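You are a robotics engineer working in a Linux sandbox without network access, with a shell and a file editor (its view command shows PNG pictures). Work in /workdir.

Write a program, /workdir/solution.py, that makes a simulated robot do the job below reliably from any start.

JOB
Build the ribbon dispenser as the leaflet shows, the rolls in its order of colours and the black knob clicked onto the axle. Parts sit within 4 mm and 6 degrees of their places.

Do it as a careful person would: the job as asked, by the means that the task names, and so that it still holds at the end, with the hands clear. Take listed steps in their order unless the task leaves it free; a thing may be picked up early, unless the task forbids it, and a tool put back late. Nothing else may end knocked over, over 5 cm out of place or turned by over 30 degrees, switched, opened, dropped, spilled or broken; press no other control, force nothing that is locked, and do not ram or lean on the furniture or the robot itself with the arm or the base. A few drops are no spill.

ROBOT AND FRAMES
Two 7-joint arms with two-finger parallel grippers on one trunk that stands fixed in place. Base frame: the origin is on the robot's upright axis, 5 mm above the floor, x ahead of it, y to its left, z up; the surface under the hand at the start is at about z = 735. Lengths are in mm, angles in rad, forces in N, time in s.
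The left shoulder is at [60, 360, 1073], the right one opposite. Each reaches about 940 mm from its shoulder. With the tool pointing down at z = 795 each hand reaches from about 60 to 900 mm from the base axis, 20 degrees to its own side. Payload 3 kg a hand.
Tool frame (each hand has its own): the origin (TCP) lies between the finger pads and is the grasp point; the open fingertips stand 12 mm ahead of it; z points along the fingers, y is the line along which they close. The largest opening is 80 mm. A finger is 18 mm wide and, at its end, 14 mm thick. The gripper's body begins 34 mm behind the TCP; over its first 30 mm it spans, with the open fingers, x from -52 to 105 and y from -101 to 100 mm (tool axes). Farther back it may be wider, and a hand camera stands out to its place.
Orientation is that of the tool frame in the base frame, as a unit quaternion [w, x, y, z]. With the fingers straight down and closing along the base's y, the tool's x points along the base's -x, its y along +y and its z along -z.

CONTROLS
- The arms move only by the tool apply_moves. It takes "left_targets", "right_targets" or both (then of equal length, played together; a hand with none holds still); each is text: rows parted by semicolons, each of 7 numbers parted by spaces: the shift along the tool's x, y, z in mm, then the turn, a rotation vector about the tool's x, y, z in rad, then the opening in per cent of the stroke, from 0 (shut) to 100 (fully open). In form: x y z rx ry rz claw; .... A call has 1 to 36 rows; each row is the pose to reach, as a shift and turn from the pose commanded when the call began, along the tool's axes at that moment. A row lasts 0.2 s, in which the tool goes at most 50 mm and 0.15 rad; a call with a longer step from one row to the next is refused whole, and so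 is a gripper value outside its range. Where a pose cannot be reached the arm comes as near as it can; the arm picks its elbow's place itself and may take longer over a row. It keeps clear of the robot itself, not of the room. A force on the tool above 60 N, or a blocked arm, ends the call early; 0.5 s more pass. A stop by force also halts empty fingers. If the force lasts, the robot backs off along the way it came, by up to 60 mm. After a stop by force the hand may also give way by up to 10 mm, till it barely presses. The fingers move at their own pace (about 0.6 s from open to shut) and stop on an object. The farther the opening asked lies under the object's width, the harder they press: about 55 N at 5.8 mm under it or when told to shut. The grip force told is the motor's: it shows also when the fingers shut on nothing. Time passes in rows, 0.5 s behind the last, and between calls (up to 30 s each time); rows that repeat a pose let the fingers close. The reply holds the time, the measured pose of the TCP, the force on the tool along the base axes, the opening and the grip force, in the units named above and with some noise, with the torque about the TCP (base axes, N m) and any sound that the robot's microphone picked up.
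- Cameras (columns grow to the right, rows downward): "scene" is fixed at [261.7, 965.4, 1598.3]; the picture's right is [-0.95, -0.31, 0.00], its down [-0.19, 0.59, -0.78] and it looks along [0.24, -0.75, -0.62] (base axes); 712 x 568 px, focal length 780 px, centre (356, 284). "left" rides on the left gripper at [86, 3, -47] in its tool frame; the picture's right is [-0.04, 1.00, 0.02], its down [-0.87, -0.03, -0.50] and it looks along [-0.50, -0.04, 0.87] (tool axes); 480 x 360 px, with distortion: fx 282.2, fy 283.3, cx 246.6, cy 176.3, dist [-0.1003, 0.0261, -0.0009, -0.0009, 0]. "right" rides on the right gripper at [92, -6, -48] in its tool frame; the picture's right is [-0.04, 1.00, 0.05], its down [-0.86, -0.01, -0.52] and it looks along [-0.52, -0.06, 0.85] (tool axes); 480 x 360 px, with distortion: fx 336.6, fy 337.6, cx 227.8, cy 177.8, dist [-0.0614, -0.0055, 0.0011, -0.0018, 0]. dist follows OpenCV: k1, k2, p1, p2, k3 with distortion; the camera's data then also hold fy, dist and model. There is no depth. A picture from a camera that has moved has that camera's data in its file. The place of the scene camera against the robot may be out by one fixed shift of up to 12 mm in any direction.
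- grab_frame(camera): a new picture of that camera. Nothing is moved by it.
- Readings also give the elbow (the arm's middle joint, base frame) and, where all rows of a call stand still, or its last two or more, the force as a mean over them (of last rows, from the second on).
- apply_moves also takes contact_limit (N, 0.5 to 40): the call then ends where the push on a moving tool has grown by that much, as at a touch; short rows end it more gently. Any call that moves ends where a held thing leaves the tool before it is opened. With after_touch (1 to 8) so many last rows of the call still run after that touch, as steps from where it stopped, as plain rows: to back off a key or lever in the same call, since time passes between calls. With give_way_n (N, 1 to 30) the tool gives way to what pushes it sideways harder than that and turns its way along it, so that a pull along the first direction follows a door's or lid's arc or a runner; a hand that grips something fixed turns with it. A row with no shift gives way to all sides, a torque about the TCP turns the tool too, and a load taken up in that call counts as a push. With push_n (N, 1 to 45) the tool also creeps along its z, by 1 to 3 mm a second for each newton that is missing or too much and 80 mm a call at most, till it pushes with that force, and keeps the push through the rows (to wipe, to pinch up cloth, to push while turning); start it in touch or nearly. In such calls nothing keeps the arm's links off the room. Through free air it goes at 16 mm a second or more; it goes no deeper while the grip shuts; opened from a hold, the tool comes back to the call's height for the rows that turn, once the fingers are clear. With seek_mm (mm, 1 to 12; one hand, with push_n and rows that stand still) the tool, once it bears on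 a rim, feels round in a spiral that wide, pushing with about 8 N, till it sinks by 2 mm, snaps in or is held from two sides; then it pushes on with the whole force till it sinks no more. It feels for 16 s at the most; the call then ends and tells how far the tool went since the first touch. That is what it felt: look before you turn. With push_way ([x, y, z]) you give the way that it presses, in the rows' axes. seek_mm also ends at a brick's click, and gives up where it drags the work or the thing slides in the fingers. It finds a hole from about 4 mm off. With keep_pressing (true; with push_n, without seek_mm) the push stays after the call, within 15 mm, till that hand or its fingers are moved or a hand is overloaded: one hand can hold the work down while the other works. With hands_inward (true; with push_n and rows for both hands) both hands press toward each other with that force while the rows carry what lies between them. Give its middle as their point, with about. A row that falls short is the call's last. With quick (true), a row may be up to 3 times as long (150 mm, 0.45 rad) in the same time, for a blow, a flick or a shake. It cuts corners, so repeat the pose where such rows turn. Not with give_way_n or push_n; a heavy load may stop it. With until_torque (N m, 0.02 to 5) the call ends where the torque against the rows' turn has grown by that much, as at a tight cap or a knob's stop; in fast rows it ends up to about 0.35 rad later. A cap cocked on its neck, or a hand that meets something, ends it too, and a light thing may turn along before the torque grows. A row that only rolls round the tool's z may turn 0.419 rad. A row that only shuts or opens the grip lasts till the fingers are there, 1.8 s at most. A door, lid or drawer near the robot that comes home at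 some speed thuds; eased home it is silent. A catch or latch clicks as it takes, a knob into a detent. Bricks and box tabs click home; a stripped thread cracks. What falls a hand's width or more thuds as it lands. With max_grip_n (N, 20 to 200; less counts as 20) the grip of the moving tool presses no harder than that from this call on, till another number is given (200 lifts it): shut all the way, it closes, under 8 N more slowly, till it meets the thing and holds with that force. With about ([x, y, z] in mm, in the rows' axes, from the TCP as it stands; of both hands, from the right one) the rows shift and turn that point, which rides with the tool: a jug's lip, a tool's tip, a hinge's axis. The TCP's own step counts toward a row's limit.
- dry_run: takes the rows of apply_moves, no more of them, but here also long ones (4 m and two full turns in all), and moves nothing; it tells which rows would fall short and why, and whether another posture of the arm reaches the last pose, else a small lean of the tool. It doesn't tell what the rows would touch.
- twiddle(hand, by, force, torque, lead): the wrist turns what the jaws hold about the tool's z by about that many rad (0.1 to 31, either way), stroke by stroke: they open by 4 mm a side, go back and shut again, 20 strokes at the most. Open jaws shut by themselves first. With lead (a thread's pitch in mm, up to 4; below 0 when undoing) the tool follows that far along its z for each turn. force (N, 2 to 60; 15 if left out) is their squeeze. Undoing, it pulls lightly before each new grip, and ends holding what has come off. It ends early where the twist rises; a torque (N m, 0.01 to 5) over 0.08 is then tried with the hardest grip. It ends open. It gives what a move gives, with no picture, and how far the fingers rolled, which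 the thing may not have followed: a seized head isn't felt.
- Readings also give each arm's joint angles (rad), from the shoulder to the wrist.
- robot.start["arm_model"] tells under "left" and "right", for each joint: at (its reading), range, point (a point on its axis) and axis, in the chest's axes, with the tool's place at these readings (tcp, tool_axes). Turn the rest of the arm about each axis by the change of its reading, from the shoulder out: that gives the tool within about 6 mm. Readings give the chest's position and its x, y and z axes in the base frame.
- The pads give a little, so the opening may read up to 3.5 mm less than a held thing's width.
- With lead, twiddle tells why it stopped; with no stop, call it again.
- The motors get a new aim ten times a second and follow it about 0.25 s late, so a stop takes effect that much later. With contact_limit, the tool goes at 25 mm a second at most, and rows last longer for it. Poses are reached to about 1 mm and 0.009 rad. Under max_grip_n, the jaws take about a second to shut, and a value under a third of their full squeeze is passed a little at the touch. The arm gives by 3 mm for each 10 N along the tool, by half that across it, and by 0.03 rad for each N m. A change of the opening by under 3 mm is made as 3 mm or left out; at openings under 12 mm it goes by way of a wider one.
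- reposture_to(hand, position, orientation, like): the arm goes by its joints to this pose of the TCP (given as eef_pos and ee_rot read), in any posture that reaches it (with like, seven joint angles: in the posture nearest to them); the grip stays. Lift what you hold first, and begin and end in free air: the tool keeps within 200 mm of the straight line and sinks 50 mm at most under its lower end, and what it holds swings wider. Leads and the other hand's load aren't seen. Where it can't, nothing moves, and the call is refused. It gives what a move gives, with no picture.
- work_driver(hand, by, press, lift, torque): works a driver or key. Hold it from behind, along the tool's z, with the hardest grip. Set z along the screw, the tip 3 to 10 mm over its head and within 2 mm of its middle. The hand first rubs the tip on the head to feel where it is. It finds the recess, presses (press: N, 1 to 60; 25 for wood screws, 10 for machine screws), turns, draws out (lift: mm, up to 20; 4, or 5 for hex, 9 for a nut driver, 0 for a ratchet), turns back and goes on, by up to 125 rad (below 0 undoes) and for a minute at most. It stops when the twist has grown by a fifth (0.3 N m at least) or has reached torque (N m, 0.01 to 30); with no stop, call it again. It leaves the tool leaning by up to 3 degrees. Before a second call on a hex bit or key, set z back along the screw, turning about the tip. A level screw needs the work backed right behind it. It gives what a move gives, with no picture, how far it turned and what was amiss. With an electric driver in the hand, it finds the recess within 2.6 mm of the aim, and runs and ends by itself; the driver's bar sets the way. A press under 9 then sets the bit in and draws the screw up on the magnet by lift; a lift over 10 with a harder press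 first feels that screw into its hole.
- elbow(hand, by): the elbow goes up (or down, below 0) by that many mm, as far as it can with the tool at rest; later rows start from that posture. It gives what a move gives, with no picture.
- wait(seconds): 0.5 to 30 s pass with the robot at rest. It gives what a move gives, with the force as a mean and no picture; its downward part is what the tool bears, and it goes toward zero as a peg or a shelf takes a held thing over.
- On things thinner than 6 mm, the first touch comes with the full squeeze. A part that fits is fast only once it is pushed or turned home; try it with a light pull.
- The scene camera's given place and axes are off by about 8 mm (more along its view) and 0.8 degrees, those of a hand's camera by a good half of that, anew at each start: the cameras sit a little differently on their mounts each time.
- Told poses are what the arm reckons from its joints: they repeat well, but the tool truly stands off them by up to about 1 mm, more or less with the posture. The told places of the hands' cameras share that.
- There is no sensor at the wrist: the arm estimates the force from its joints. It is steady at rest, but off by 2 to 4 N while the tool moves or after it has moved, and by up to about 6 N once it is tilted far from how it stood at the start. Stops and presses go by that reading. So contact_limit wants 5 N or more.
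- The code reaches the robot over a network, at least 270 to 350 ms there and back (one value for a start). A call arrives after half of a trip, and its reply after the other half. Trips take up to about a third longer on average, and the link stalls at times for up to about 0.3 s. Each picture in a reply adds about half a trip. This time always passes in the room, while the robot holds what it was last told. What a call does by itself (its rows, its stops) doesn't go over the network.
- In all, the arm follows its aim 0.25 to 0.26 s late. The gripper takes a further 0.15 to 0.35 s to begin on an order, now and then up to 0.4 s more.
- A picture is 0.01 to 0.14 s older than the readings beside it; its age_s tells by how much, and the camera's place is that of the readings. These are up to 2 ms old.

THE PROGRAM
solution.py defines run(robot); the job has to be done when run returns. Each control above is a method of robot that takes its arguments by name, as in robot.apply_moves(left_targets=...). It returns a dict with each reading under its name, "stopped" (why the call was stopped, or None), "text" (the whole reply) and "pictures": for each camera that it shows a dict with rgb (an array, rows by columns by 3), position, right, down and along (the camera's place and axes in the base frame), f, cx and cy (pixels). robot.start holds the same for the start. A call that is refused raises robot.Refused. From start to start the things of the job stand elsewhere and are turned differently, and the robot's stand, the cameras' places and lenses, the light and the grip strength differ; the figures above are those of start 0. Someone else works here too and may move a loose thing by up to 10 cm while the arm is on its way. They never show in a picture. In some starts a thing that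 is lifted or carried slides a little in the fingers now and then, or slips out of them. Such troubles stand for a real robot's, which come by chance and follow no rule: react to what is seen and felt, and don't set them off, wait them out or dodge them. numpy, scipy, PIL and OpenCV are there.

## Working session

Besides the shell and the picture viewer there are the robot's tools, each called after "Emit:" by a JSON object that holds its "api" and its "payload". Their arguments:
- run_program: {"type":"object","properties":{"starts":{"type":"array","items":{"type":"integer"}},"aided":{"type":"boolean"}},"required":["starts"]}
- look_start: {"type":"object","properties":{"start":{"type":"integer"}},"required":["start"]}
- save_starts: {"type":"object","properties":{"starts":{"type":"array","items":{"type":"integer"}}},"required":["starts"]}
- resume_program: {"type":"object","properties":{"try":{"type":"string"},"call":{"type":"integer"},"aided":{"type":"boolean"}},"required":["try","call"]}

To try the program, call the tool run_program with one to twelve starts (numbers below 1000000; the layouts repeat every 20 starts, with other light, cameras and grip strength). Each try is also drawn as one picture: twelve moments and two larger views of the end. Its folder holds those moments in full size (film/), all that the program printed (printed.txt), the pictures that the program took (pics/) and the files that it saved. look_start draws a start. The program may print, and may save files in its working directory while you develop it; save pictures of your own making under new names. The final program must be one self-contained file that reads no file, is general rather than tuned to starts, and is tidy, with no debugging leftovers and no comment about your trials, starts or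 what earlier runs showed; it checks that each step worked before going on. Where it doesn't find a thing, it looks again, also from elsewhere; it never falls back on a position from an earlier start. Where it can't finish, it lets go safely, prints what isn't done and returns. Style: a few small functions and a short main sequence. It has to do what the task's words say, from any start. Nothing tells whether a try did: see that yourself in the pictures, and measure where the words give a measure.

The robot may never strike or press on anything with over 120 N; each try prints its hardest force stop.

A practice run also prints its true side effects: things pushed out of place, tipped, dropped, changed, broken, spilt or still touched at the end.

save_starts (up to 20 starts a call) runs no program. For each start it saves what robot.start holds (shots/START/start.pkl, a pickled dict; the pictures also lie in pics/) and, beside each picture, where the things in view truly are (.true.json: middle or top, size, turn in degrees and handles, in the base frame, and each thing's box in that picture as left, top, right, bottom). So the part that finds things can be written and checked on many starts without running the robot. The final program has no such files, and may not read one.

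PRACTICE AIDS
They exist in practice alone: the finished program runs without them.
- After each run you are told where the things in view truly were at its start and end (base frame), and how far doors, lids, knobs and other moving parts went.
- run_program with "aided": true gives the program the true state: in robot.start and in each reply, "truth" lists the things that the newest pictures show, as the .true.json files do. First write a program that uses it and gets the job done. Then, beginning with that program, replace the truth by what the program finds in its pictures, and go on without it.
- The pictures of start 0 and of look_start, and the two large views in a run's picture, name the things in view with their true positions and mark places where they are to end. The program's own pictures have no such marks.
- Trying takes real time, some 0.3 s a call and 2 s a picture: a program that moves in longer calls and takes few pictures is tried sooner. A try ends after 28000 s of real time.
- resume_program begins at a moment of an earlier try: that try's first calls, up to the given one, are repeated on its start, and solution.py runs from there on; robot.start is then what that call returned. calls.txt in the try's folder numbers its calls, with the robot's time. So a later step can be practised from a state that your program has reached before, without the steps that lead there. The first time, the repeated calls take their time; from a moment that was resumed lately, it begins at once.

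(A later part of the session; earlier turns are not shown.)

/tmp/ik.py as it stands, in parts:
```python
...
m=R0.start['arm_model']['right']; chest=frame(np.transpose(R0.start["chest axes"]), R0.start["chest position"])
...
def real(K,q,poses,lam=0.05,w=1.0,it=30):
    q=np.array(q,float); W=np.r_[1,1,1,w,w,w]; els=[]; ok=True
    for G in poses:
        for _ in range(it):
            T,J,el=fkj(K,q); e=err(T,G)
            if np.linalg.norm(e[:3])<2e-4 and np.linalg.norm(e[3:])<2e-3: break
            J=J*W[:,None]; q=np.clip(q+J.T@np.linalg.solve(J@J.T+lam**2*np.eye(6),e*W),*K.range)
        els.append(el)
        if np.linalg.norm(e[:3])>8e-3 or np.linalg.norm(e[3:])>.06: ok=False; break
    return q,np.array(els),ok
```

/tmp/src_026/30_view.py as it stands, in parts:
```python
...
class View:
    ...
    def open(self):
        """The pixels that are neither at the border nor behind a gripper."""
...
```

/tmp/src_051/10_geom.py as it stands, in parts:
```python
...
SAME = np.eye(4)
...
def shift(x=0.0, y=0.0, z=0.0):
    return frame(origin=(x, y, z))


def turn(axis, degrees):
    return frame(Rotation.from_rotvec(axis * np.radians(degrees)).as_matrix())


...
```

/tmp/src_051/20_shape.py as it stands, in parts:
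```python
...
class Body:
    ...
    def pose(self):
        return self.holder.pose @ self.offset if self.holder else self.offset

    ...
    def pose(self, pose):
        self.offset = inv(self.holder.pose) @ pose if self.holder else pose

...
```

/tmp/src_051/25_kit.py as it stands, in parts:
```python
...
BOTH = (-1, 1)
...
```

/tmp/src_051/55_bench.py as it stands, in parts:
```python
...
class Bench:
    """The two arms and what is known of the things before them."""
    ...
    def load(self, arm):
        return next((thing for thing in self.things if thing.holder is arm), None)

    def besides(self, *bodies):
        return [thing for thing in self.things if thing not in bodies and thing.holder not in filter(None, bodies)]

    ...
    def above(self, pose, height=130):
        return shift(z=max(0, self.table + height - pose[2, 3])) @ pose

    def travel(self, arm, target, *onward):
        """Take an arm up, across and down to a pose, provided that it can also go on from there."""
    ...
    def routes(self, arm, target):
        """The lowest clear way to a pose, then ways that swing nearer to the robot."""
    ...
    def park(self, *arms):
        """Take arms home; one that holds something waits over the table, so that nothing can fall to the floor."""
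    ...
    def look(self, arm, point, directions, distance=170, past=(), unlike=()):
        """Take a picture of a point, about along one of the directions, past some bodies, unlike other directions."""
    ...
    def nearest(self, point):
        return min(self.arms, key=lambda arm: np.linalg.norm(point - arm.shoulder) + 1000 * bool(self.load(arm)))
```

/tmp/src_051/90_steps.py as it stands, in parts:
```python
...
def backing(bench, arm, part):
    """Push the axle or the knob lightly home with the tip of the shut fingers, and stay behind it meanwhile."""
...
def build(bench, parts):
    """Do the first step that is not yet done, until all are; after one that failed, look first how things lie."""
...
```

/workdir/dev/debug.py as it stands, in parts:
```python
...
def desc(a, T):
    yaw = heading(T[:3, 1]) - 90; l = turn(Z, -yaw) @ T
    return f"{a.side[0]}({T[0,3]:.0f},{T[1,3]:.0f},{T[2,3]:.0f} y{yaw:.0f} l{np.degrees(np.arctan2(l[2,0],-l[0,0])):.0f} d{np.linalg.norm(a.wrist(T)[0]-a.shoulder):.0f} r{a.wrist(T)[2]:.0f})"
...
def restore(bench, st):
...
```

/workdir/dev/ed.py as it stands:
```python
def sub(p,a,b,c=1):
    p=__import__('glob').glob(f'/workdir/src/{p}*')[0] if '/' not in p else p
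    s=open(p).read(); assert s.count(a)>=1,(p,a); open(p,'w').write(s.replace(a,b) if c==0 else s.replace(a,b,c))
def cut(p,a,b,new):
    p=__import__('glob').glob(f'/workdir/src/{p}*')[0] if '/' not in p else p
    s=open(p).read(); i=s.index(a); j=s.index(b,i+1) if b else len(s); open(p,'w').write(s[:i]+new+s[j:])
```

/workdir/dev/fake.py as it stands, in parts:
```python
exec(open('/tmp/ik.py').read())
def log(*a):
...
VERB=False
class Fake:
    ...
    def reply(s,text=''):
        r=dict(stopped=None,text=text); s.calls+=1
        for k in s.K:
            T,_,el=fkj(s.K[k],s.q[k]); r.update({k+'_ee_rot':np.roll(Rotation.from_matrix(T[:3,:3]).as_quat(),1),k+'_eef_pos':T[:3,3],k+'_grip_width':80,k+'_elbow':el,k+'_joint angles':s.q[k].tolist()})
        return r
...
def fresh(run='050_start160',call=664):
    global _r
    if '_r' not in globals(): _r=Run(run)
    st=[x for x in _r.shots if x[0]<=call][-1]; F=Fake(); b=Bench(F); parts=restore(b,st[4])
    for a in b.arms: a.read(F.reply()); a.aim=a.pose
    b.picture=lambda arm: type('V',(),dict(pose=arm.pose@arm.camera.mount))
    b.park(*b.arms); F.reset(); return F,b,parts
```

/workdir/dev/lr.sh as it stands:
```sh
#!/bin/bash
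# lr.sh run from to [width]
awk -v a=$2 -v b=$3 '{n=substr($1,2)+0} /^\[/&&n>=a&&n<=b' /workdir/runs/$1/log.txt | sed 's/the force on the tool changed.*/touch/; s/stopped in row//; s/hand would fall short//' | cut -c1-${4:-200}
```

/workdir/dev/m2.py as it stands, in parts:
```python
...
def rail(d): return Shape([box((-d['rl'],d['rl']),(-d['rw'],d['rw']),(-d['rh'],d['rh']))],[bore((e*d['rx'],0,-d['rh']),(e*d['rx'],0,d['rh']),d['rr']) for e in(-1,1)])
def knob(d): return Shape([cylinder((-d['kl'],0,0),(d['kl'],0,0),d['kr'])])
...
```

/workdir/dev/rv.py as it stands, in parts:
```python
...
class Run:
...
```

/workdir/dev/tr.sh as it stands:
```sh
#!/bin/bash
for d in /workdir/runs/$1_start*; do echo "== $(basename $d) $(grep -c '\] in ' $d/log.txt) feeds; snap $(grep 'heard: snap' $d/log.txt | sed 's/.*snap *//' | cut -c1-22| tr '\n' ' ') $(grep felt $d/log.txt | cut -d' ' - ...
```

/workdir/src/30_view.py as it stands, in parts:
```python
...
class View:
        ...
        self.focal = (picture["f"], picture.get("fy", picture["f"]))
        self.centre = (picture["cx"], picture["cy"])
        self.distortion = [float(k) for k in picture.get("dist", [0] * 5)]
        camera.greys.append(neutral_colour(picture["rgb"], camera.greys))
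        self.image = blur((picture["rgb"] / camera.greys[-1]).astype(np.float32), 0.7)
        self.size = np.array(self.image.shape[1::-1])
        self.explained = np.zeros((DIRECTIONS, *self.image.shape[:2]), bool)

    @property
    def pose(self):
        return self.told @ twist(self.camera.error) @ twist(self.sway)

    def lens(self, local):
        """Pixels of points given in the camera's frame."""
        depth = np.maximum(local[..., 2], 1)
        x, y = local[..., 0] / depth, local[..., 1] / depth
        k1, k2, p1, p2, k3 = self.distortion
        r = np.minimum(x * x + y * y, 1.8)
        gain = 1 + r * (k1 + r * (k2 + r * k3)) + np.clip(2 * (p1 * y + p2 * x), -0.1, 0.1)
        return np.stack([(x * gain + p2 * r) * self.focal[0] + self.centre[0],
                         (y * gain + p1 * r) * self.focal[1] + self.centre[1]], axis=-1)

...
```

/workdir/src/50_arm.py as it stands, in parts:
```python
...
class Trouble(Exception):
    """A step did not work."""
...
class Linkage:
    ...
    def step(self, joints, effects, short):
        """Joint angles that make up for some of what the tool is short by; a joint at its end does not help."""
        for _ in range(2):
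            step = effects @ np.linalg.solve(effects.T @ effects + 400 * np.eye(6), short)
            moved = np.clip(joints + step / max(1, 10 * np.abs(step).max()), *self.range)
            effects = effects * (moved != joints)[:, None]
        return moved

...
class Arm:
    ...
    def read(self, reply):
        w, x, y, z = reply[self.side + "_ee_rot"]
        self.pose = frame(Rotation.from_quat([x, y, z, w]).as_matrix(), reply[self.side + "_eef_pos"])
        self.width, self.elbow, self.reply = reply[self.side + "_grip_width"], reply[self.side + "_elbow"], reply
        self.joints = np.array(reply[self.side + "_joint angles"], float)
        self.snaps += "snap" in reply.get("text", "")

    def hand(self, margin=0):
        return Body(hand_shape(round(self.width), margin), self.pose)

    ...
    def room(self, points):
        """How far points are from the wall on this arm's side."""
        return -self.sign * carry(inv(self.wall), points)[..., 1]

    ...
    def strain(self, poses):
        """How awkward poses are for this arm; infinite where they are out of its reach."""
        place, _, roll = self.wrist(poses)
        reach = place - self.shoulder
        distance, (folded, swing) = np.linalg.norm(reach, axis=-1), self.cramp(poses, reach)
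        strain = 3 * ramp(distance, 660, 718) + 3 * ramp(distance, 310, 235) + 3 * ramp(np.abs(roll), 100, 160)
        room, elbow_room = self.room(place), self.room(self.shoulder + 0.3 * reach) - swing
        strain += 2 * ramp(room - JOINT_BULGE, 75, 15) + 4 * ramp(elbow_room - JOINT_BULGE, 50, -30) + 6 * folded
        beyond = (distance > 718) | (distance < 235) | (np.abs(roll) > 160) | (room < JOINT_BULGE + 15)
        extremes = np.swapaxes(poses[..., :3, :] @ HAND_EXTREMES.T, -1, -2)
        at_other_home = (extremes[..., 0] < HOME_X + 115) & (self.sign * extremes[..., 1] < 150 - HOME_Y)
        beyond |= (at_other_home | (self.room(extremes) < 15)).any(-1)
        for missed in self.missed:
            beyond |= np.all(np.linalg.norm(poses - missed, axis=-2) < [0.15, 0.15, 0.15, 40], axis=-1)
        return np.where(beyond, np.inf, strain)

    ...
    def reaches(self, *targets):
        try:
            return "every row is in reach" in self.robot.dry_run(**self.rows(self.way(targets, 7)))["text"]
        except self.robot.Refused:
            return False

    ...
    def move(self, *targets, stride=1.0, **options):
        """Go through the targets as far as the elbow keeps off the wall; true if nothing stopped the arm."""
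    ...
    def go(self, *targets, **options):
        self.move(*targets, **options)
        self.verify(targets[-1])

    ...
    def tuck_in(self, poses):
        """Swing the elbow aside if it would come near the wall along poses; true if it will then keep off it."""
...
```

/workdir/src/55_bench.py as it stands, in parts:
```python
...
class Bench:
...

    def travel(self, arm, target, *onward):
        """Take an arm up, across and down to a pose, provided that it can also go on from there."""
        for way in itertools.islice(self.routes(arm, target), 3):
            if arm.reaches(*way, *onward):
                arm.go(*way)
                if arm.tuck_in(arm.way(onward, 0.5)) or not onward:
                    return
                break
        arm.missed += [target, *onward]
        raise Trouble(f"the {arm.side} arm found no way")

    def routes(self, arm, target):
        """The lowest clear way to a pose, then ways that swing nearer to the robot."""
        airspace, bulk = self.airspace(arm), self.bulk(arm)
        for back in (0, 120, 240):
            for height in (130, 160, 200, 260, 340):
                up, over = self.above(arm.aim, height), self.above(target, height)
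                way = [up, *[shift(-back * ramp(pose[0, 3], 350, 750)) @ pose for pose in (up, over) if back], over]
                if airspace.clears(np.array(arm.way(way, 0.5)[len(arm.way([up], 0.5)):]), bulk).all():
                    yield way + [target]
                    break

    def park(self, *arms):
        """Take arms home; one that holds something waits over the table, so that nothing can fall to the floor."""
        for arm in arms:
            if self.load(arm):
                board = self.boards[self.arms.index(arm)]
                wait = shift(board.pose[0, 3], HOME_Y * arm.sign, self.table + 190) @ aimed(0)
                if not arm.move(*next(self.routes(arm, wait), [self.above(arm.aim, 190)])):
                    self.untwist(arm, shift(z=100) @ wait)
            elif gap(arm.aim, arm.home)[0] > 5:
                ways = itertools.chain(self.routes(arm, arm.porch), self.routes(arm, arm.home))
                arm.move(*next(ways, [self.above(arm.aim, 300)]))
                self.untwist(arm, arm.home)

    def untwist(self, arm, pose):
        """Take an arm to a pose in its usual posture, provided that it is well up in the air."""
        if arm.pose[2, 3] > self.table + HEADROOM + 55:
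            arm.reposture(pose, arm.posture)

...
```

Emit:
{"api": "run_program", "payload": {"starts": [160,180,186,194,196], "aided": true}}

```text
start 160: the program ran to its end; ended at 1409 s after 680 calls; force stops 0; side effects: none; picture: runs/051_start160/film.png
truly, at the start (base frame, mm): ribbon dispenser base middle [602.0, 1.0, 749.0], turned -5.0 degrees; ribbon roll middle [639.0, 200.0, 763.0], turned 11.0 degrees; ribbon roll middle [540.0, 291.0, 765.0], turned -144.0 degrees; ribbon roll middle [537.0, 340.0, 765.0], turned -148.0 degrees; ribbon roll middle [543.0, 243.0, 765.0], turned -144.0 degrees; ribbon roll middle [645.0, 322.0, 765.0], turned -144.0 degrees; ribbon roll middle [648.0, 274.0, 765.0], turned -148.0 degrees; wooden cheek middle [665.0, -319.0, 779.0], turned 74.0 degrees; wooden cheek middle [645.0, -390.0, 779.0], turned 74.0 degrees; steel axle middle [557.0, -339.0, 752.0], turned 164.0 degrees; wooden rail middle [445.0, -380.0, 750.0], turned -107.0 degrees; black end knob middle [584.0, -369.0, 748.0], turned -49.0 degrees; parts board middle [592.0, 283.0, 747.0], turned -86.0 degrees; parts board middle [576.0, -342.0, 744.0], turned -106.0 degrees
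truly, at the end (base frame, mm): ribbon dispenser base middle [615.0, -6.0, 749.0], turned -95.0 degrees; ribbon roll middle [627.0, 54.0, 769.0], turned -5.0 degrees; ribbon roll middle [625.0, 29.0, 769.0], turned -5.0 degrees; ribbon roll middle [623.0, 6.0, 769.0], turned -5.0 degrees; ribbon roll middle [621.0, -19.0, 769.0], turned 175.0 degrees; ribbon roll middle [619.0, -43.0, 769.0], turned -5.0 degrees; ribbon roll middle [617.0, -67.0, 769.0], turned -5.0 degrees; wooden cheek middle [629.0, 73.0, 782.0], turned 85.0 degrees; wooden cheek middle [616.0, -85.0, 782.0], turned 85.0 degrees; steel axle middle [623.0, -8.0, 768.0], turned 175.0 degrees; wooden rail middle [623.0, -5.0, 816.0], turned -95.0 degrees; black end knob middle [631.0, 87.0, 768.0], turned -5.0 degrees; parts board middle [576.0, -342.0, 744.0], turned -106.0 degrees; parts board middle [593.0, 283.0, 747.0], turned -86.0 degrees
The ribbon dispenser is built.

start 180: the program ran to its end; ended at 1595 s after 769 calls; force stops 0; side effects: none; picture: runs/051_start180/film.png
truly, at the start (base frame, mm): ribbon dispenser base middle [602.0, 1.0, 749.0], turned -5.0 degrees; ribbon roll middle [639.0, 200.0, 763.0], turned 11.0 degrees; ribbon roll middle [540.0, 291.0, 765.0], turned -144.0 degrees; ribbon roll middle [537.0, 340.0, 765.0], turned -148.0 degrees; ribbon roll middle [543.0, 243.0, 765.0], turned -144.0 degrees; ribbon roll middle [645.0, 322.0, 765.0], turned -144.0 degrees; ribbon roll middle [648.0, 274.0, 765.0], turned -148.0 degrees; wooden cheek middle [665.0, -319.0, 779.0], turned 74.0 degrees; wooden cheek middle [645.0, -390.0, 779.0], turned 74.0 degrees; steel axle middle [557.0, -339.0, 752.0], turned 164.0 degrees; wooden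 rail middle [444.0, -380.0, 749.0], turned -106.0 degrees; black end knob middle [584.0, -369.0, 748.0], turned -49.0 degrees; parts board middle [592.0, 283.0, 747.0], turned -86.0 degrees; parts board middle [576.0, -342.0, 744.0], turned -106.0 degrees; leaflet middle [935.0, 36.0, 867.0], turned -90.0 degrees
truly, at the end (base frame, mm): ribbon dispenser base middle [616.0, -4.0, 749.0], turned -95.0 degrees; ribbon roll middle [628.0, 55.0, 768.0], turned 175.0 degrees; ribbon roll middle [626.0, 31.0, 769.0], turned -5.0 degrees; ribbon roll middle [624.0, 7.0, 769.0], turned -5.0 degrees; ribbon roll middle [622.0, -18.0, 769.0], turned -5.0 degrees; ribbon roll middle [620.0, -42.0, 769.0], turned 175.0 degrees; ribbon roll middle [618.0, -66.0, 769.0], turned -5.0 degrees; wooden cheek middle [630.0, 74.0, 782.0], turned -95.0 degrees; wooden cheek middle [616.0, -84.0, 782.0], turned 85.0 degrees; steel axle middle [622.0, -7.0, 768.0], turned 175.0 degrees; wooden rail middle [624.0, -5.0, 816.0], turned -95.0 degrees; black end knob middle [630.0, 88.0, 768.0], turned 175.0 degrees; parts board middle [575.0, -341.0, 744.0], turned -106.0 degrees; parts board middle [591.0, 283.0, 747.0], turned -86.0 degrees
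Trying again, as the right arm found no way.
Trying again, as the right arm fell short (no stop was told).
The ribbon dispenser is built.

start 186: the program ran to its end; ended at 2037 s after 1039 calls; force stops 0; side effects: none; picture: runs/051_start186/film.png
truly, at the start (base frame, mm): ribbon dispenser base middle [537.0, -13.0, 751.0], turned 9.0 degrees; ribbon roll middle [673.0, 305.0, 768.0], turned 160.0 degrees; ribbon roll middle [565.0, 277.0, 768.0], turned -143.0 degrees; ribbon roll middle [564.0, 326.0, 768.0], turned 157.0 degrees; ribbon roll middle [675.0, 256.0, 768.0], turned 142.0 degrees; ribbon roll middle [672.0, 354.0, 768.0], turned -179.0 degrees; ribbon roll middle [562.0, 375.0, 768.0], turned 159.0 degrees; wooden cheek middle [673.0, -210.0, 781.0], turned 90.0 degrees; wooden cheek middle [673.0, -285.0, 781.0], turned 89.0 degrees; steel axle middle [544.0, -263.0, 749.0], turned 169.0 degrees; wooden rail middle [474.0, -358.0, 752.0], turned 72.0 degrees; black end knob middle [674.0, -425.0, 744.0], turned -69.0 degrees; parts board middle [616.0, 315.0, 749.0], turned -88.0 degrees; parts board middle [593.0, -256.0, 746.0], turned -91.0 degrees
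truly, at the end (base frame, mm): ribbon dispenser base middle [596.0, 75.0, 751.0], turned -110.0 degrees; ribbon roll middle [624.0, 130.0, 771.0], turned -20.0 degrees; ribbon roll middle [616.0, 107.0, 771.0], turned -20.0 degrees; ribbon roll middle [607.0, 84.0, 771.0], turned -20.0 degrees; ribbon roll middle [599.0, 61.0, 771.0], turned -20.0 degrees; ribbon roll middle [590.0, 38.0, 771.0], turned -20.0 degrees; ribbon roll middle [582.0, 15.0, 771.0], turned -20.0 degrees; wooden cheek middle [631.0, 149.0, 785.0], turned -110.0 degrees; wooden cheek middle [576.0, -3.0, 785.0], turned 70.0 degrees; steel axle middle [603.0, 72.0, 770.0], turned 160.0 degrees; wooden rail middle [475.0, -358.0, 752.0], turned 72.0 degrees; black end knob middle [677.0, 249.0, 752.0], turned -3.0 degrees; parts board middle [621.0, 310.0, 749.0], turned -88.0 degrees; parts board middle [593.0, -256.0, 746.0], turned -90.0 degrees
Trying again, as the right arm found no way.
Trying again, as the right arm found no way.
Trying again, as no way was found to take the axle.
Trying again, as the left arm fell short (stopped in row 13 (left hand): the held thing left the tool; the commanded pose is now the measured one).
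Trying again, as the right arm found no way.
Trying again, as the right arm found no way.
Not finished, as no way was found to take the axle. Not in place: knob, rail.

start 194: the program ran to its end; ended at 1655 s after 796 calls; force stops 0; side effects: none; picture: runs/051_start194/film.png
truly, at the start (base frame, mm): ribbon dispenser base middle [778.0, -52.0, 757.0], turned -117.0 degrees; ribbon roll middle [697.0, 194.0, 775.0], turned -6.0 degrees; ribbon roll middle [814.0, 206.0, 775.0], turned 16.0 degrees; ribbon roll middle [820.0, 258.0, 775.0], turned -9.0 degrees; ribbon roll middle [703.0, 245.0, 775.0], turned 27.0 degrees; ribbon roll middle [808.0, 155.0, 775.0], turned -5.0 degrees; ribbon roll middle [708.0, 297.0, 775.0], turned -9.0 degrees; wooden cheek middle [862.0, -380.0, 789.0], turned 91.0 degrees; wooden cheek middle [862.0, -460.0, 789.0], turned 91.0 degrees; steel axle middle [757.0, -434.0, 761.0], turned -179.0 degrees; wooden rail middle [670.0, -447.0, 762.0], turned 88.0 degrees; black end knob middle [877.0, -546.0, 756.0], turned -16.0 degrees; parts board middle [756.0, 226.0, 755.0], turned -96.0 degrees
truly, at the end (base frame, mm): ribbon dispenser base middle [656.0, -35.0, 757.0], turned -99.0 degrees; ribbon roll middle [675.0, 28.0, 779.0], turned 171.0 degrees; ribbon roll middle [671.0, 3.0, 778.0], turned -9.0 degrees; ribbon roll middle [667.0, -23.0, 779.0], turned 171.0 degrees; ribbon roll middle [662.0, -49.0, 779.0], turned -9.0 degrees; ribbon roll middle [658.0, -74.0, 778.0], turned -9.0 degrees; ribbon roll middle [654.0, -101.0, 779.0], turned -9.0 degrees; wooden cheek middle [678.0, 48.0, 793.0], turned 81.0 degrees; wooden cheek middle [651.0, -120.0, 793.0], turned 81.0 degrees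; steel axle middle [665.0, -37.0, 778.0], turned 171.0 degrees; wooden rail middle [665.0, -36.0, 830.0], turned 80.0 degrees; black end knob middle [682.0, 63.0, 778.0], turned -9.0 degrees
The ribbon dispenser is built.

start 196: the program ran to its end; ended at 1434 s after 696 calls; force stops 0; side effects: none; picture: runs/051_start196/film.png
truly, at the start (base frame, mm): ribbon dispenser base middle [599.0, -78.0, 745.0], turned 27.0 degrees; ribbon roll middle [703.0, 95.0, 762.0], turned -167.0 degrees; ribbon roll middle [580.0, 202.0, 762.0], turned -145.0 degrees; ribbon roll middle [593.0, 105.0, 762.0], turned -173.0 degrees; ribbon roll middle [690.0, 192.0, 762.0], turned -169.0 degrees; ribbon roll middle [587.0, 153.0, 762.0], turned -174.0 degrees; ribbon roll middle [697.0, 143.0, 762.0], turned -168.0 degrees; wooden cheek middle [644.0, -419.0, 775.0], turned 61.0 degrees; wooden cheek middle [636.0, -467.0, 775.0], turned 74.0 degrees; steel axle middle [537.0, -413.0, 744.0], turned -57.0 degrees; wooden rail middle [445.0, -452.0, 749.0], turned 58.0 degrees; black end knob middle [753.0, -363.0, 739.0], turned 118.0 degrees; parts board middle [639.0, 148.0, 743.0], turned -83.0 degrees; parts board middle [567.0, -417.0, 740.0], turned -106.0 degrees
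truly, at the end (base frame, mm): ribbon dispenser base middle [546.0, -127.0, 745.0], turned -61.0 degrees; ribbon roll middle [523.0, -71.0, 765.0], turned 29.0 degrees; ribbon roll middle [535.0, -93.0, 765.0], turned 29.0 degrees; ribbon roll middle [547.0, -114.0, 765.0], turned 29.0 degrees; ribbon roll middle [559.0, -135.0, 765.0], turned -151.0 degrees; ribbon roll middle [570.0, -156.0, 765.0], turned -151.0 degrees; ribbon roll middle [582.0, -177.0, 765.0], turned -151.0 degrees; wooden cheek middle [514.0, -54.0, 779.0], turned 119.0 degrees; wooden cheek middle [591.0, -194.0, 779.0], turned 119.0 degrees; steel axle middle [553.0, -125.0, 764.0], turned -151.0 degrees; wooden rail middle [553.0, -124.0, 813.0], turned 119.0 degrees; black end knob middle [507.0, -41.0, 764.0], turned -151.0 degrees; parts board middle [567.0, -417.0, 740.0], turned -106.0 degrees
The ribbon dispenser is built.
```

```bash
cd /workdir; dev/tr.sh 051 170; for s in 160 180 186 194 196; do echo $s $(grep -c tuck runs/051_start$s/log.txt) $(grep -c ELBOW runs/051_start$s/log.txt) $(tail -1 runs/051_start$s/log.txt); done; grep -h "tuck\|ELBOW" runs/051_start*/log.txt | cut -c1-190 | head -40
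```

```text
== 051_start160 12 feeds; snap l[ 1.1  12.6  -0.5   0  felt 2.04
== 051_start180 12 feeds; snap l[ 1.9  22.5   2.    0  felt 0.44
[639 1360s] TROUBLE the right arm found no way
[676 1428s] TROUBLE the right arm fell short (no stop was told)
== 051_start186 10 feeds; snap  felt 0.66
[596 1214s] TROUBLE the right arm found no way
[626 1271s] TROUBLE the right arm found no way
[705 1414s] TROUBLE no way was found to take the axle
[725 1457s]    move: {} heard: thud | stopped in row 13 (left hand): the held thing left the tool; =measured l[-0.3   2.2   1.2  -0.12  0.    0.12][640. 211. 876.]
[725 1457s] TROUBLE the left arm fell short (stopped in row 13 (left hand): the held thing left the tool; the commanded pose is now the measured one)
[883 1746s] TROUBLE the right arm found no way
[914 1805s] TROUBLE the right arm found no way
[1024 2002s] TROUBLE no way was found to take the axle
== 051_start194 12 feeds; snap l[ 3.   19.3   0.2  -0  felt 0.74
== 051_start196 15 feeds; snap l[-23.9   41.6   11.6   felt 1.15
160 0 0 [680 1409s] cpu 271.65 rss 556
180 0 0 [769 1595s] cpu 284.90 rss 557
186 0 0 [1039 2037s] cpu 320.42 rss 558
194 0 0 [796 1655s] cpu 295.56 rss 655
196 0 0 [696 1434s] cpu 258.70 rss 555
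```

```bash
cd /workdir && dev/lr.sh 051_start186 560 705 230 | grep -v "follow"; echo; dev/lr.sh 051_start180 630 740 250 | grep -v follow
```

```text
[572 1176s] find knob s0.92 e[-0.3  0.6 -0.7] True 25 0.64 [518.7  97.6 746.3] [ 1.   -0.02 -0.05]
[575 1182s]    hole -1.00 -0.77 0.97
[575 1182s] plan knob w21 l(515,98,752 y-1 l-25 d402 r90)>l(637,167,776 y-110 l-25 d539 r-64)
[578 1184s] pick knob s0.85 e[-1.2  0.5  0.5] (0.87 0.07)
[587 1203s] grip knob s0.85 e[0.3 1.1 0.9] 19.80
[593 1214s] sight base s0.93 e[-0.1  0.9  0.3] [-0.4 -0.4 -0.   0.  -0.  -0. ]
[593 1214s] grip knob s0.85 e[0.5 1.2 1.1] 19.80
[594 1214s]    dry: right : row 3, 4, 5 (row 3: joint 3, 6 at its end (1 is at the shoulder); short by 16.0 mm and 0.052 rad; another posture of the arm reaches the last pose)
[595 1214s]    dry: right : row 5, 6, 7 (row 5: joint 3, 6 at its end (1 is at the shoulder); short by 39.0 mm and 0.017 rad; another posture of the arm reaches the last pose)
[596 1214s]    dry: right : row 5, 6, 7 (row 5: joint 3, 6 at its end (1 is at the shoulder); short by 39.0 mm and 0.017 rad; another posture of the arm reaches the last pose)
[596 1214s] TROUBLE the right arm found no way
[610 1240s] find base s0.93 e[ 0.   0.7 -0. ] True 25 0.33 [603.1  73.2 737. ] [-0.34 -0.94 -0.  ]
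[614 1255s] checkpoint 558
[614 1255s] plan knob w20 l(618,365,927 y-0 l-0 d474 r44)>l(637,167,777 y-110 l-25 d539 r-64)
[617 1260s] grip knob s0.85 e[-0.   1.3  1.1] 19.80
[623 1271s] sight base s0.94 e[-0.2  0.9  0.3] [-0.1 -0.3 -0.   0.  -0.   0. ]
[623 1271s] grip knob s0.85 e[0.2 1.3 0.8] 19.80
[624 1271s]    dry: right : row 3, 4, 5, 6 (row 3: joint 3, 6 at its end (1 is at the shoulder); short by 31.0 mm and 0.122 rad; another posture of the arm reaches the last pose)
[625 1271s]    dry: right : row 4, 5, 6, 7, 8 (row 4: joint 3, 6 at its end (1 is at the shoulder); short by 4.0 mm and 0.017 rad; another posture of the arm reaches the last pose)
[626 1271s]    dry: right : row 5, 6, 7, 8 (row 5: joint 3, 6 at its end (1 is at the shoulder); short by 74.0 mm and 0.0 rad; another posture of the arm reaches the last pose)
[626 1271s] TROUBLE the right arm found no way
[636 1297s]    move: {'contact_limit': 11}  9 (left hand): touch;  l[ 1.1   0.    3.5   0.19  0.1  -0.05][721. 153. 753.]
[647 1311s] find base s0.89 e[ 0.   0.6 -0.1] True 25 0.24 [603.1  73.1 736.9] [-0.34 -0.94 -0.  ]
[682 1366s] find knob s0.97 e[ 0.5  0.4 -0.6] True 25 0.70 [721.5 149.4 746.4] [-0.34 -0.94 -0.01]
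[685 1376s]    hole -1.00 -0.74 0.89
[688 1384s] checkpoint 558
[688 1384s] plan knob w21 l(723,153,752 y70 l25 d629 r116)>l(637,167,776 y70 l25 d539 r116)
[691 1388s] pick knob s0.80 e[-0.1  0.   0.5] (0.64 0.14)
[699 1402s] grip knob s0.80 e[-0.5  0.3  0.9] 19.60
[705 1414s] sight base s0.92 e[-0.2  0.9  0.3] [-0.2 -0.3 -0.   0.  -0.   0.1]
[705 1414s] grip knob s0.80 e[ 0.1 -0.2  0.8] 19.60
[705 1414s] TROUBLE no way was found to take the axle

[637 1349s] find rail s0.99 e[0.1 0.1 0.8] True 25 0.70 [ 443.1 -378.9  749.8] [ 0.28  0.96 -0.  ]
[637 1349s] plan rail w20 r(424,-431,759 y74 l0 d263 r36)>r(618,-60,824 y85 l0 d547 r12)
[639 1360s] TROUBLE the right arm found no way
[654 1381s] find base s0.92 e[-0.5 -0.7  0.2] True 25 0.32 [622.9  -5.4 735.4] [-0.09 -1.    0.  ]
[665 1400s] find rail s0.99 e[-0.2  0.2  0.9] True 25 0.71 [ 442.8 -378.8  749.9] [ 0.28  0.96 -0.  ]
[670 1415s] checkpoint 557
[670 1415s] plan rail w20 r(424,-431,759 y-106 l-0 d263 r-144)>r(628,50,824 y85 l0 d614 r4)
[674 1422s] pick rail s0.97 e[0.4 0.7 1.9] (0.76 0.03)
[676 1428s]    move: {'contact_limit': 11} right hand out of reach, approached as far as the arm can: row 2 (row 2: joint 6 at its end (1 is at the shoulder); short by 9.0 mm and 0.0 rad) r[-1.9  -1.4  -1.2   0.   -0.33  0.2 ][ 426. -430.  776.]
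[676 1428s] TROUBLE the right arm fell short (no stop was told)
[690 1449s] find base s0.91 e[-0.6 -0.9  0.1] True 25 0.33 [622.8  -5.5 735.3] [-0.09 -1.    0.  ]
[727 1506s] find rail s0.99 e[-0.  -0.   0.8] True 25 0.72 [ 443.  -379.   749.8] [0.28 0.96 0.  ]
[731 1520s] checkpoint 557
[731 1520s] plan rail w20 r(423,-431,761 y74 l19 d270 r5)>r(618,-61,826 y85 l20 d590 r2)
[735 1526s] pick rail s0.96 e[-0.4 -0.4  1.9] (0.52 0.01)
```

```bash
cd /workdir && python3 - <<'E'
import re
s=open('/tmp/ik.py').read()
s=s.replace("J=J*W[:,None]; q=np.clip(q+J.T@np.linalg.solve(J@J.T+lam**2*np.eye(6),e*W),*K.range)","q=K.step(q,(J*W[:,None]).T*1000,e*W*1000)")
open('/tmp/ik.py','w').write(s)
E
sed -n 585,596p runs/051_start186/calls.txt; cat > /tmp/f7.py <<'E'
exec(open('/workdir/dev/fake.py').read())
F,b,parts=fresh('051_start186',593); a=b.right; VERB=True
for s in _r.shots:
    if 586<s[0]<=593: print(s[0],s[1],desc(b.left,s[2][0][0]),desc(a,s[2][1][0])); last=s
b.left.go(last[2][0][0]); b.travel(a,last[2][1][0]); axle=parts[-3]
try:
    with backing(b,a,axle): print(desc(a,a.pose),a.strain(a.pose))
except Trouble as e: print(e)
E
python3 /tmp/f7.py
```

```text
585 1201.8 s apply_moves
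586 1202.8 s apply_moves
587 1203.2 s grab_frame
588 1207.8 s apply_moves
589 1208.2 s grab_frame
590 1208.8 s dry_run
591 1211.0 s apply_moves
592 1213.6 s apply_moves
593 1214.0 s grab_frame
594 1216.3 s dry_run
595 1216.6 s dry_run
596 1217.0 s dry_run
587 left l(644,184,867 y-110 l-25 d534 r-65) r(410,-365,1100 y-0 l5 d370 r-44)
589 left l(645,187,776 y-110 l-25 d543 r-65) r(410,-365,1100 y-0 l5 d370 r-44)
593 right l(645,186,776 y-110 l-25 d543 r-65) r(377,27,908 y30 l-40 d315 r-96)
  rows 18 True [645. 186. 776.] [-0.31  0.78  0.54  1.91  0.09  0.63 -1.88] [ 333.  402. 1247.]
  rows 7 True [ 392. -151.  995.] [ 0.54 -0.5   0.02  2.91  0.04  0.39  0.25] [  -9. -399. 1390.]
  rows 6 True [377.  27. 908.] [-0.96 -0.45  1.91  2.73 -0.16 -0.36  0.76] [  31. -182. 1345.]
  dry fails
  dry fails
  dry fails
the right arm found no way
```

```bash
cd /workdir && cat /tmp/e2.py | head -14; cat > /tmp/ed8.py <<'E'
exec(open('/workdir/dev/ed.py').read())
sub('50','+ 6 * folded','+ 20 * folded')
sub('50','''    def hand(self, margin=0):''','''    @property
    def twisted(self):
        """Whether the upper arm has turned round or the wrist is bent backward."""
        return abs(self.joints[2]) > 1.3 or self.joints[5] < 0.1

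    def hand(self, margin=0):''')
cut('55','    def travel(self','    def routes(self','''    def travel(self, arm, target, *onward):
        """Take an arm up, across and down to a pose, provided that it can also go on from there."""
        way = self.open_route(arm, target, onward)
        if not way and arm.twisted:
            self.park(arm)
            way = self.open_route(arm, target, onward)
        if way:
            arm.go(*way)
        if not way or onward and not arm.tuck_in(arm.way(onward, 0.5)):
            arm.missed += [target, *onward]
            raise Trouble(f"the {arm.side} arm found no way")

    def open_route(self, arm, target, onward):
        return next((way for way in itertools.islice(self.routes(arm, target), 3) if arm.reaches(*way, *onward)), None)

''')
sub('55','''                if not arm.move(*next(self.routes(arm, wait), [self.above(arm.aim, 190)])):
''','''                arm.move(*next(self.routes(arm, wait), [self.above(arm.aim, 190)]))
                if arm.twisted:
''')
sub('55','''        """Take an arm to a pose in its usual posture, provided that it is well up in the air."""
''','''        """Take an arm to a pose in its usual posture, once it is well up in the air."""
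        if arm.pose[2, 3] < self.table + 185:
            arm.move(self.above(arm.aim, 200))
''')
E
python3 /tmp/ed8.py; cat src/60_survey.py
```

```text
exec(open('/workdir/dev/rv.py').read())
import time,sys
log=lambda *a:None
for k,(n,l) in pickle.load(open('/tmp/edges.pkl','rb')).items():
    if k%2!=int(sys.argv[1]): continue
    r=Run(n); b=r.b; t=time.time(); site=building_site(b); t=time.time()-t; D=lambda p:-carry(inv(l),p)[...,1]
    rel=b.relief(b.base); line=f'{k} {t:.0f}s {site[:2,3].round()} {heading(site[:3,0]):.0f} depth {D(site[:3,3]):.0f} lane {int(rel.clears(site[None],LANE)[0])} room {int(rel.grown(35).clears(site[None],b.base.points,-1)[0])}'
    for p in [b.base,*r.parts]:
        short=AXLE_SHORT if isinstance(p,Axle) else 2 if isinstance(p,Knob) else 0
        arms=[b.right] if isinstance(p,Axle) else [b.left] if isinstance(p,Knob) else b.arms
        path=[site] if p is b.base else [at_seat(b,p,o) for o in np.linspace(p.lead,short,2+int(p.lead/20))]
        p.pass_to(None)
        if isinstance(p,(Axle,Knob)):
            rl=b.relief(p); w=[]
# ---------------------------------------------------------------- finding things

OVERVIEWS = ((450, 365, 1100, 5), (640, 365, 1060, 10), (640, 110, 1060, 10), (560, 60, 1060, -25), (450, 110, 1100, 5))
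FAR_OFF, GIVING_WAY = 1000, 0.6
LIKELY, CERTAIN = 0.82, 1.06
PRINTED_ROLLS = np.linspace([(26.5, 208.5, 0), (26.5, 77.5, 0)], [(70.8, 198.7, 0), (71, 66.5, 0)], 6)


def sweep(bench, aside=0):
    """Pictures of the whole table from high above."""
    views = []
    bench.park(*bench.arms)
    for arm in bench.arms:
        for x, y, z, lean in () if bench.load(arm) else OVERVIEWS:
            arm.go(shift(x - aside / 2, y * arm.sign, z) @ aimed(arm.sign * aside * (y - 200) / 600, lean))
            views.append(bench.picture(arm))
        bench.park(arm)
    return views


def find(bench, body, views, radius, rests=(SAME,), heights=(0, 6, 6, 12)):
    """Search the views for a body within a radius of where it was thought to be; true if the match is sound."""
    count, random = int(np.clip(0.7 * radius ** 2 * len(rests), 3000, 150000)), np.random.default_rng(0)
    ground = Relief([] if isinstance(body, Base) else bench.besides(body), bench.table + min(heights))
    before, seeds = body.pose, np.array(rests)[random.integers(len(rests), size=count)]
    seeds[:, :3, :3] = Rotation.from_rotvec(random.uniform(0, 2 * np.pi, (count, 1)) * Z).as_matrix() @ seeds[:, :3, :3]
    seeds[:, :2, 3] = before[:2, 3] + random.uniform(-radius, radius, (count, 2))
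    seeds[:, 2, 3] = bench.table + random.choice(heights, count) - (seeds[:, 2, :3] @ body.shape.corners.T).min(1)
    seeds[:, 2, 3] -= ground.misfit(seeds, body.shape, 11)
    seeds[0] = before
    for view in views:
        view.explain(bench.besides(body))
    locate(body, seeds, views, body.leeway, bench.things, ground)
    sound = body.support + body.score > LIKELY and body.support * body.score > 0.14
    log("find", body, sound, radius, views)
    if not sound:
        body.pose = before
    elif body not in bench.things:
        bench.things.append(body)
    return sound


def find_fixture(bench, body, views, heights=(0,)):
    """Find one of the large things, looking again from elsewhere if need be."""
    for aside in (0, 60, 120):
        if find(bench, body, sweep(bench, aside) if aside else views, 300 + aside, heights=heights):
            return body
    raise Trouble(f"the {body.name} was not found")


def find_walls(bench, views):
    """Find the table's edge on each side, well beyond the things on it; a wall is taken to stand there."""
    corners = np.vstack([thing.corners for thing in bench.things if thing is not bench.leaflet])
    for arm in bench.arms:
        lines = [shift(700, y * arm.sign, bench.table) @ turn(Z, angle)
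                 for y in range(FAR_OFF, 480, -3) for angle in np.linspace(-12, 12, 49)]
        lines = [line for line in lines if (arm.sign * carry(inv(line), corners)[:, 1]).max() < -140] or lines[:1]
        points, sums = np.array([carry(line, np.c_[-200:301:10] * X) for line in lines]), np.zeros((2, len(lines)))
        for view in views:
            pixels = view.project(points)
            at = view.index(pixels)
            edge = view.edge_maps[1][(direction_of(np.gradient(pixels, axis=1)), *at)]
            sums += (edge * view.usable[at]).sum(1), view.usable[at].sum(1)
        arm.wall = lines[np.argmax(np.maximum(sums[0] / (sums[1] + 15), 0.4))]
        log("wall", arm.wall[1, 3], heading(arm.wall[:, 0]), (sums[0] / (sums[1] + 15)).max())


def measure_base(bench, views):
    """Find the base and the leaflet; the base tells the table's height, the kit's size and the cameras' errors."""
    scale = 0.96
    rough = find_fixture(bench, Fixture("base", base_shape().scaled(scale), MIDDLE), views, range(-15, 25))
    bench.table, centre = rough.pose[2, 3], rough.pose[:3, 3]
    bench.leaflet = Fixture("leaflet", leaflet_shape(), MIDDLE + 300 * X)
    find_fixture(bench, bench.leaflet, views[3::5], (-12, -6, 0, 6))
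    find_walls(bench, views)
    views = [view for view in views if view.shows(centre)]
    for arm in bench.arms:
        views += bench.look_around(arm, centre, (-90, -30, 30, 90), 170, slant=42)
        views += bench.look_around(arm, centre, (80, 0, -80), 170, slant=15)
    scale *= calibrate(rough, views)
    if rough.support < 0.7:
        raise Trouble("the pictures of the base do not agree")
    with contextlib.suppress(Trouble):
        rough.pose = shift(z=feel_height(bench, rough.pose @ shift(0, -44 * scale, FLOOR_Z * scale))) @ rough.pose
        scale *= fit({rough: GROUNDED}, views, reaches=(4, 3, 3, 2, 2), calibrate=True)
    fit({rough: np.diag(NUDGED)}, bench.look_around(bench.nearest(centre), centre, (0,), 170))
    log("after feel", rough)
    if rough.support < 0.6:
        raise Trouble("the base was moved while it was measured")
    bench.base = bench.things[0] = Base(scale)
    bench.base.pose, bench.table, bench.scale = rough.pose, rough.pose[2, 3], scale


def feel_height(bench, spot):
    """How much higher than it was seen a level spot lies, from a light touch of the shut fingers."""
    arm = bench.nearest(spot[:3, 3])
    tool = min((spot @ shift(z=FINGERTIP) @ aimed(yaw) for yaw in (-90, 90)), key=arm.strain)
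    bench.park(arm.other)
    hover(bench, arm, tool)
    rises = []
    for limit in (6, 7, 9):
        arm.opening = 0
        arm.move(shift(z=8) @ tool, stride=0.4, contact_limit=TOUCH)
        touched = not arm.move(shift(z=-8) @ tool, stride=0.03, contact_limit=limit)
        rise = arm.pose[2, 3] - tool[2, 3] - GIVING_WAY
        arm.move(bench.above(tool))
        arm.opening = STROKE
        log("felt", rise)
        if touched and (abs(rise) < 3.5 or any(abs(rise - earlier) < 0.6 for earlier in rises)):
            return rise
        rises.append(rise)
    raise Trouble("the base was not felt where it was seen")


def survey(bench):
    """Find the things on the table; returns the parts in the order in which the leaflet adds them."""
    bench.things, bench.table = [], MIDDLE[2]
    for arm in bench.arms:
        arm.camera.error, arm.missed = np.zeros(6), []
    views = sweep(bench)
    measure_base(bench, views)
    scale = bench.scale
    bench.boards = [find_fixture(bench, Fixture("board", shape.scaled(scale), MIDDLE + 300 * side * Y), views)
                    for shape, side in ((roll_board_shape(), 1), (parts_board_shape(), -1))]
    find_walls(bench, views)
    rolls = [Roll(scale, colour, pocket) for pocket, colour in enumerate(read_leaflet(bench, views))]
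    cheeks, rest = [Cheek(scale, end) for end in BOTH], [Axle(scale), Knob(scale), Rail(scale)]
    for board, parts in zip(bench.boards, (rolls, rest[::-1] + cheeks)):
        find_on_board(bench, board, parts, views)
    return cheeks + rolls[::-1] + rest


def find_on_board(bench, board, parts, views):
    centre = board.pose[:3, 3]
    views = [view for view in views if view.shows(centre)][:2]
    for yaws in ((-60, 0, 60), (-110, -30, 30, 110)):
        missing = [part for part in parts if part not in bench.things]
        close = bench.look_around(bench.nearest(centre), centre, yaws, 290) if missing else []
        for part in missing:
            part.holder, part.offset = board, SAME
            if find(bench, part, close + views, 230, part.rests[:1]):
                part.settle(bench.relief(part))


def read_leaflet(bench, views):
    """The colours of the rolls from left to right, once two close pictures agree on them."""
    fit({bench.leaflet: LOOSE}, views)
    orders = []
    for arm, slant in itertools.chain(zip(bench.arms, (0, 0)), zip(bench.arms, (0.4, -0.4))):
        sheet = bench.leaflet.pose @ SHEET
        bench.park(arm.other)
        view = bench.look(arm, carry(sheet, (50, 160, 0)), [slant * sheet[:3, 0] - sheet[:3, 2]], 270)
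        orders.append(printed_order(view, sheet))
        if orders.count(orders[-1]) > 1:
            return orders[-1]
    raise Trouble("the leaflet's order of colours could not be read")


def printed_order(view, sheet):
    readings = []
    for du, dv in itertools.product(range(-3, 4), (-2, 0, 2)):
        pixels = np.float32(view.project(carry(sheet @ shift(du, dv), PRINTED_ROLLS)))
        hue = cv2.cvtColor(cv2.remap(view.image, pixels, None, cv2.INTER_LINEAR), cv2.COLOR_RGB2HSV)[..., 0]
        misfit = np.transpose([np.minimum(hue_match(hue, name), 60).sum(1) for name in HUES])
        pockets, colours = linear_sum_assignment(misfit)
        readings.append((misfit[pockets, colours].sum(), list(colours)))
    return min(readings)[1]
```

```bash
cd /workdir && cp /tmp/ik.py dev/ik.py && cat > dev/whole.py <<'E'
exec(open('/workdir/dev/fake.py').read())
import io
def checkpoint(b): pass
follow=lambda *a,**k: True
support=lambda *a,**k: 1
def fit(d,*a,**k):
    for p in d: p.support=.9
def find(b,p,*a,**k): p.support,p.score=.9,.7; return True
def hole_is_behind(bench,knob):
    axis, centre = knob.pose[:3, 0], knob.pose[:3, 3]
    bench.look(bench.nearest(centre), centre, [e * axis - 1.1 * Z for e in BOTH], past=bench.besides(knob)); return False
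def squeeze(b,k,s): k.needs_snap=False
_pick=pick
def pick(b,p,m): m.arm.want=m.width; _pick(b,p,m)
_read=Arm.read
def rd(s,r):
    _read(s,r); s.width=getattr(s,'opening',80) or getattr(s,'want',0)
    if hasattr(s,'least'): s.least=min(s.least,s.room(s.elbow))
Arm.read=rd
_rel=release
def release(a,p): _rel(a,p); a.want=0
_park=Bench.park; TW=[]
def park(s,*arms):
    for a in arms:
        if a.twisted and sys._getframe(1).f_code.co_name=='travel': TW.append(desc(a,a.pose))
    _park(s,*arms)
Bench.park=park
_rp=Arm.reposture; BIG=[]
def rp(s,pose,j):
    q=s.joints; _rp(s,pose,j)
    if np.abs(q-s.joints).max()>1.3: BIG.append((s.side,q.round(1).tolist()))
Arm.reposture=rp
E=pickle.load(open('/tmp/edges.pkl','rb'))
for seed in map(int,sys.argv[1:]):
    k=seed%20; VERB=len(sys.argv)==2; rng=np.random.default_rng(seed); r=Run(E[k][0]); F=Fake(); b=Bench(F); parts=restore(b,r.ck[min(r.ck)]); t=time.time(); TW.clear(); BIG.clear()
    J=shift(*rng.uniform(-1,1,3)*[15,15,10])@shift(650)@turn(Z,rng.uniform(-3,3))@shift(-650) if seed>=20 else SAME; b.table+=J[2,3]
    for x in b.things:
        if not x.holder: x.pose=J@x.pose
    for a in b.arms: a.read(F.reply()); a.aim=a.pose; a.wall=J@a.wall; a.least=999
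    b.picture=lambda arm: type('V',(),dict(pose=arm.pose@arm.camera.mount))
    o=io.StringIO()
    try:
        with contextlib.redirect_stdout(sys.stdout if VERB else o): build(b,[b.base,*parts])
        res='built'
    except Trouble as e: res=f'FAILED {e} {[p.name for p in parts if not p.done][0]}'
    print(seed,res,F.calls,f'{time.time()-t:.0f}s',[round(a.least) for a in b.arms],'tucks',len(F.sways),F.elb,TW,BIG,o.getvalue().replace('Trying again, as','').replace('\n',''),flush=True)
E
(timeout 570 python3 dev/whole.py 6 0 2 4 8 10 12 14 16 18 >/tmp/o0.txt 2>&1 & timeout 570 python3 dev/whole.py 1 3 5 7 9 11 13 15 17 19 >/tmp/o1.txt 2>&1; wait); cat /tmp/o0.txt /tmp/o1.txt | cut -c1-300
```

```text
6 built 307 19s [582, 228] tucks 0 0 [] [('left', [-1.9, 0.3, 2.1, 2.1, -0.3, 1.3, 0.3])] 
0 built 333 20s [182, 186] tucks 1 0 [] [('right', [1.6, 0.8, -1.9, 2.1, 0.7, 1.5, -0.5])] 
2 built 348 25s [551, 192] tucks 1 0 [] []  no way was found to take the rail.
4 built 317 20s [406, 286] tucks 0 0 [] [] 
8 built 331 19s [590, 194] tucks 1 0 [] [('left', [-1.8, 0.4, 2.0, 2.1, -0.3, 1.3, 0.3])] 
10 built 312 18s [424, 214] tucks 0 0 [] [] 
12 built 331 19s [625, 182] tucks 2 0 [] [] 
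14 built 299 18s [332, 263] tucks 0 0 [] [('right', [-1.1, -0.3, 1.1, 2.1, 0.3, 1.3, -0.2])] 
16 built 302 20s [396, 426] tucks 0 0 [] [('right', [1.9, 0.4, -2.0, 2.1, 0.4, 1.3, -0.2])] 
18 built 294 19s [343, 274] tucks 0 0 [] [] 
1 built 314 21s [313, 359] tucks 0 0 [] [('left', [-1.9, 0.3, 2.1, 2.1, -0.3, 1.3, 0.3]), ('right', [1.8, 0.5, -1.9, 2.1, 0.5, 1.3, -0.3])] 
3 built 374 19s [176, 250] tucks 2 0 [] [] 
5 built 346 21s [554, 191] tucks 1 0 [] [('left', [-1.9, 0.3, 2.0, 2.1, -0.3, 1.3, 0.3])] 
7 built 306 17s [364, 244] tucks 0 0 [] [] 
9 built 307 18s [373, 252] tucks 0 0 [] [] 
11 built 301 18s [335, 404] tucks 0 0 [] [] 
13 built 311 18s [623, 216] tucks 0 0 [] [] 
15 built 299 19s [386, 234] tucks 0 0 [] [] 
17 built 301 18s [578, 234] tucks 0 0 [] [] 
19 built 371 20s [615, 185] tucks 3 0 [] [] 
```

```bash
cd /workdir && (python3 dev/whole.py $(seq 20 99) >/tmp/o0.txt 2>&1 & python3 dev/whole.py $(seq 100 179) >/tmp/o1.txt 2>&1; wait); echo done
```

```text
Still running in the background as job /tmp/bash_jobs.1000/2fa9b6fe7e2d (pid 27511).
```

```bash
cd /workdir && sleep 60; cat > /tmp/sum.py <<'E'
import re,sys
L=[l for f in ('/tmp/o0.txt','/tmp/o1.txt') for l in open(f)]; print(len(L))
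rooms=[]
for l in L:
    m=re.match(r'(\d+) (.*?) (\d+) \d+s \[(\d+), (\d+)\] tucks (\d+) (\d+) (\[.*?\]) (\[.*\]) (.*)',l)
    if not m: print(l[:200].rstrip()); continue
    rooms.append(min(int(m[4]),int(m[5]))); t=m[10].strip()
    if int(m[1])%20==2: t=t.replace('no way was found to take the rail.','',1)
    if m[2]!='built' or t or m[8]!='[]' or rooms[-1]<160 or m[7]!='0': print(m[1],int(m[1])%20,m[2],rooms[-1],m[7],m[8],t[:250])
print(sorted(rooms)[:10])
E
python3 /tmp/sum.py
```

```text
160
26 6 built 242 0 ['r(358,47,948 y30 l-40 d318 r-100)'] 
31 11 built 325 0 [] no way was found to take the rail.
52 12 built 145 0 [] 
59 19 FAILED no way was found to take the axle axle 178 0 [] no way was found to take the axle. no way was found to take the axle. no way was found to take the axle. no way was found to take the axle. no way was found to take the axle. no way was found to take the axle.
66 6 built 223 0 ['r(378,57,948 y30 l-40 d337 r-98)'] 
79 19 FAILED no way was found to take the axle axle 175 0 [] no way was found to take the axle. no way was found to take the axle. no way was found to take the axle. no way was found to take the axle. no way was found to take the axle. no way was found to take the axle.
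99 19 FAILED no way was found to take the knob knob 179 0 [] no way was found to take the knob. no way was found to take the knob. no way was found to take the knob. no way was found to take the knob. no way was found to take the knob. no way was found to take the knob.
106 6 built 236 0 ['r(358,47,949 y30 l-40 d318 r-100)'] 
112 12 built 140 0 [] 
140 0 built 207 0 ['r(574,-364,790 y15 l-25 d373 r-20)'] 
160 0 built 187 0 [] the right arm fell short (no stop was told).
162 2 built 189 0 ['r(343,49,936 y30 l-40 d313 r-103)'] 
171 11 built 289 0 ['r(640,-2,883 y-15 l-0 d594 r-92)'] 
172 12 built 157 0 [] 
179 19 FAILED no way was found to take the axle axle 156 0 [] no way was found to take the axle. no way was found to take the axle. no way was found to take the axle. no way was found to take the axle. no way was found to take the axle. no way was found to take the axle.
[140, 145, 156, 157, 162, 164, 168, 169, 175, 175]
```

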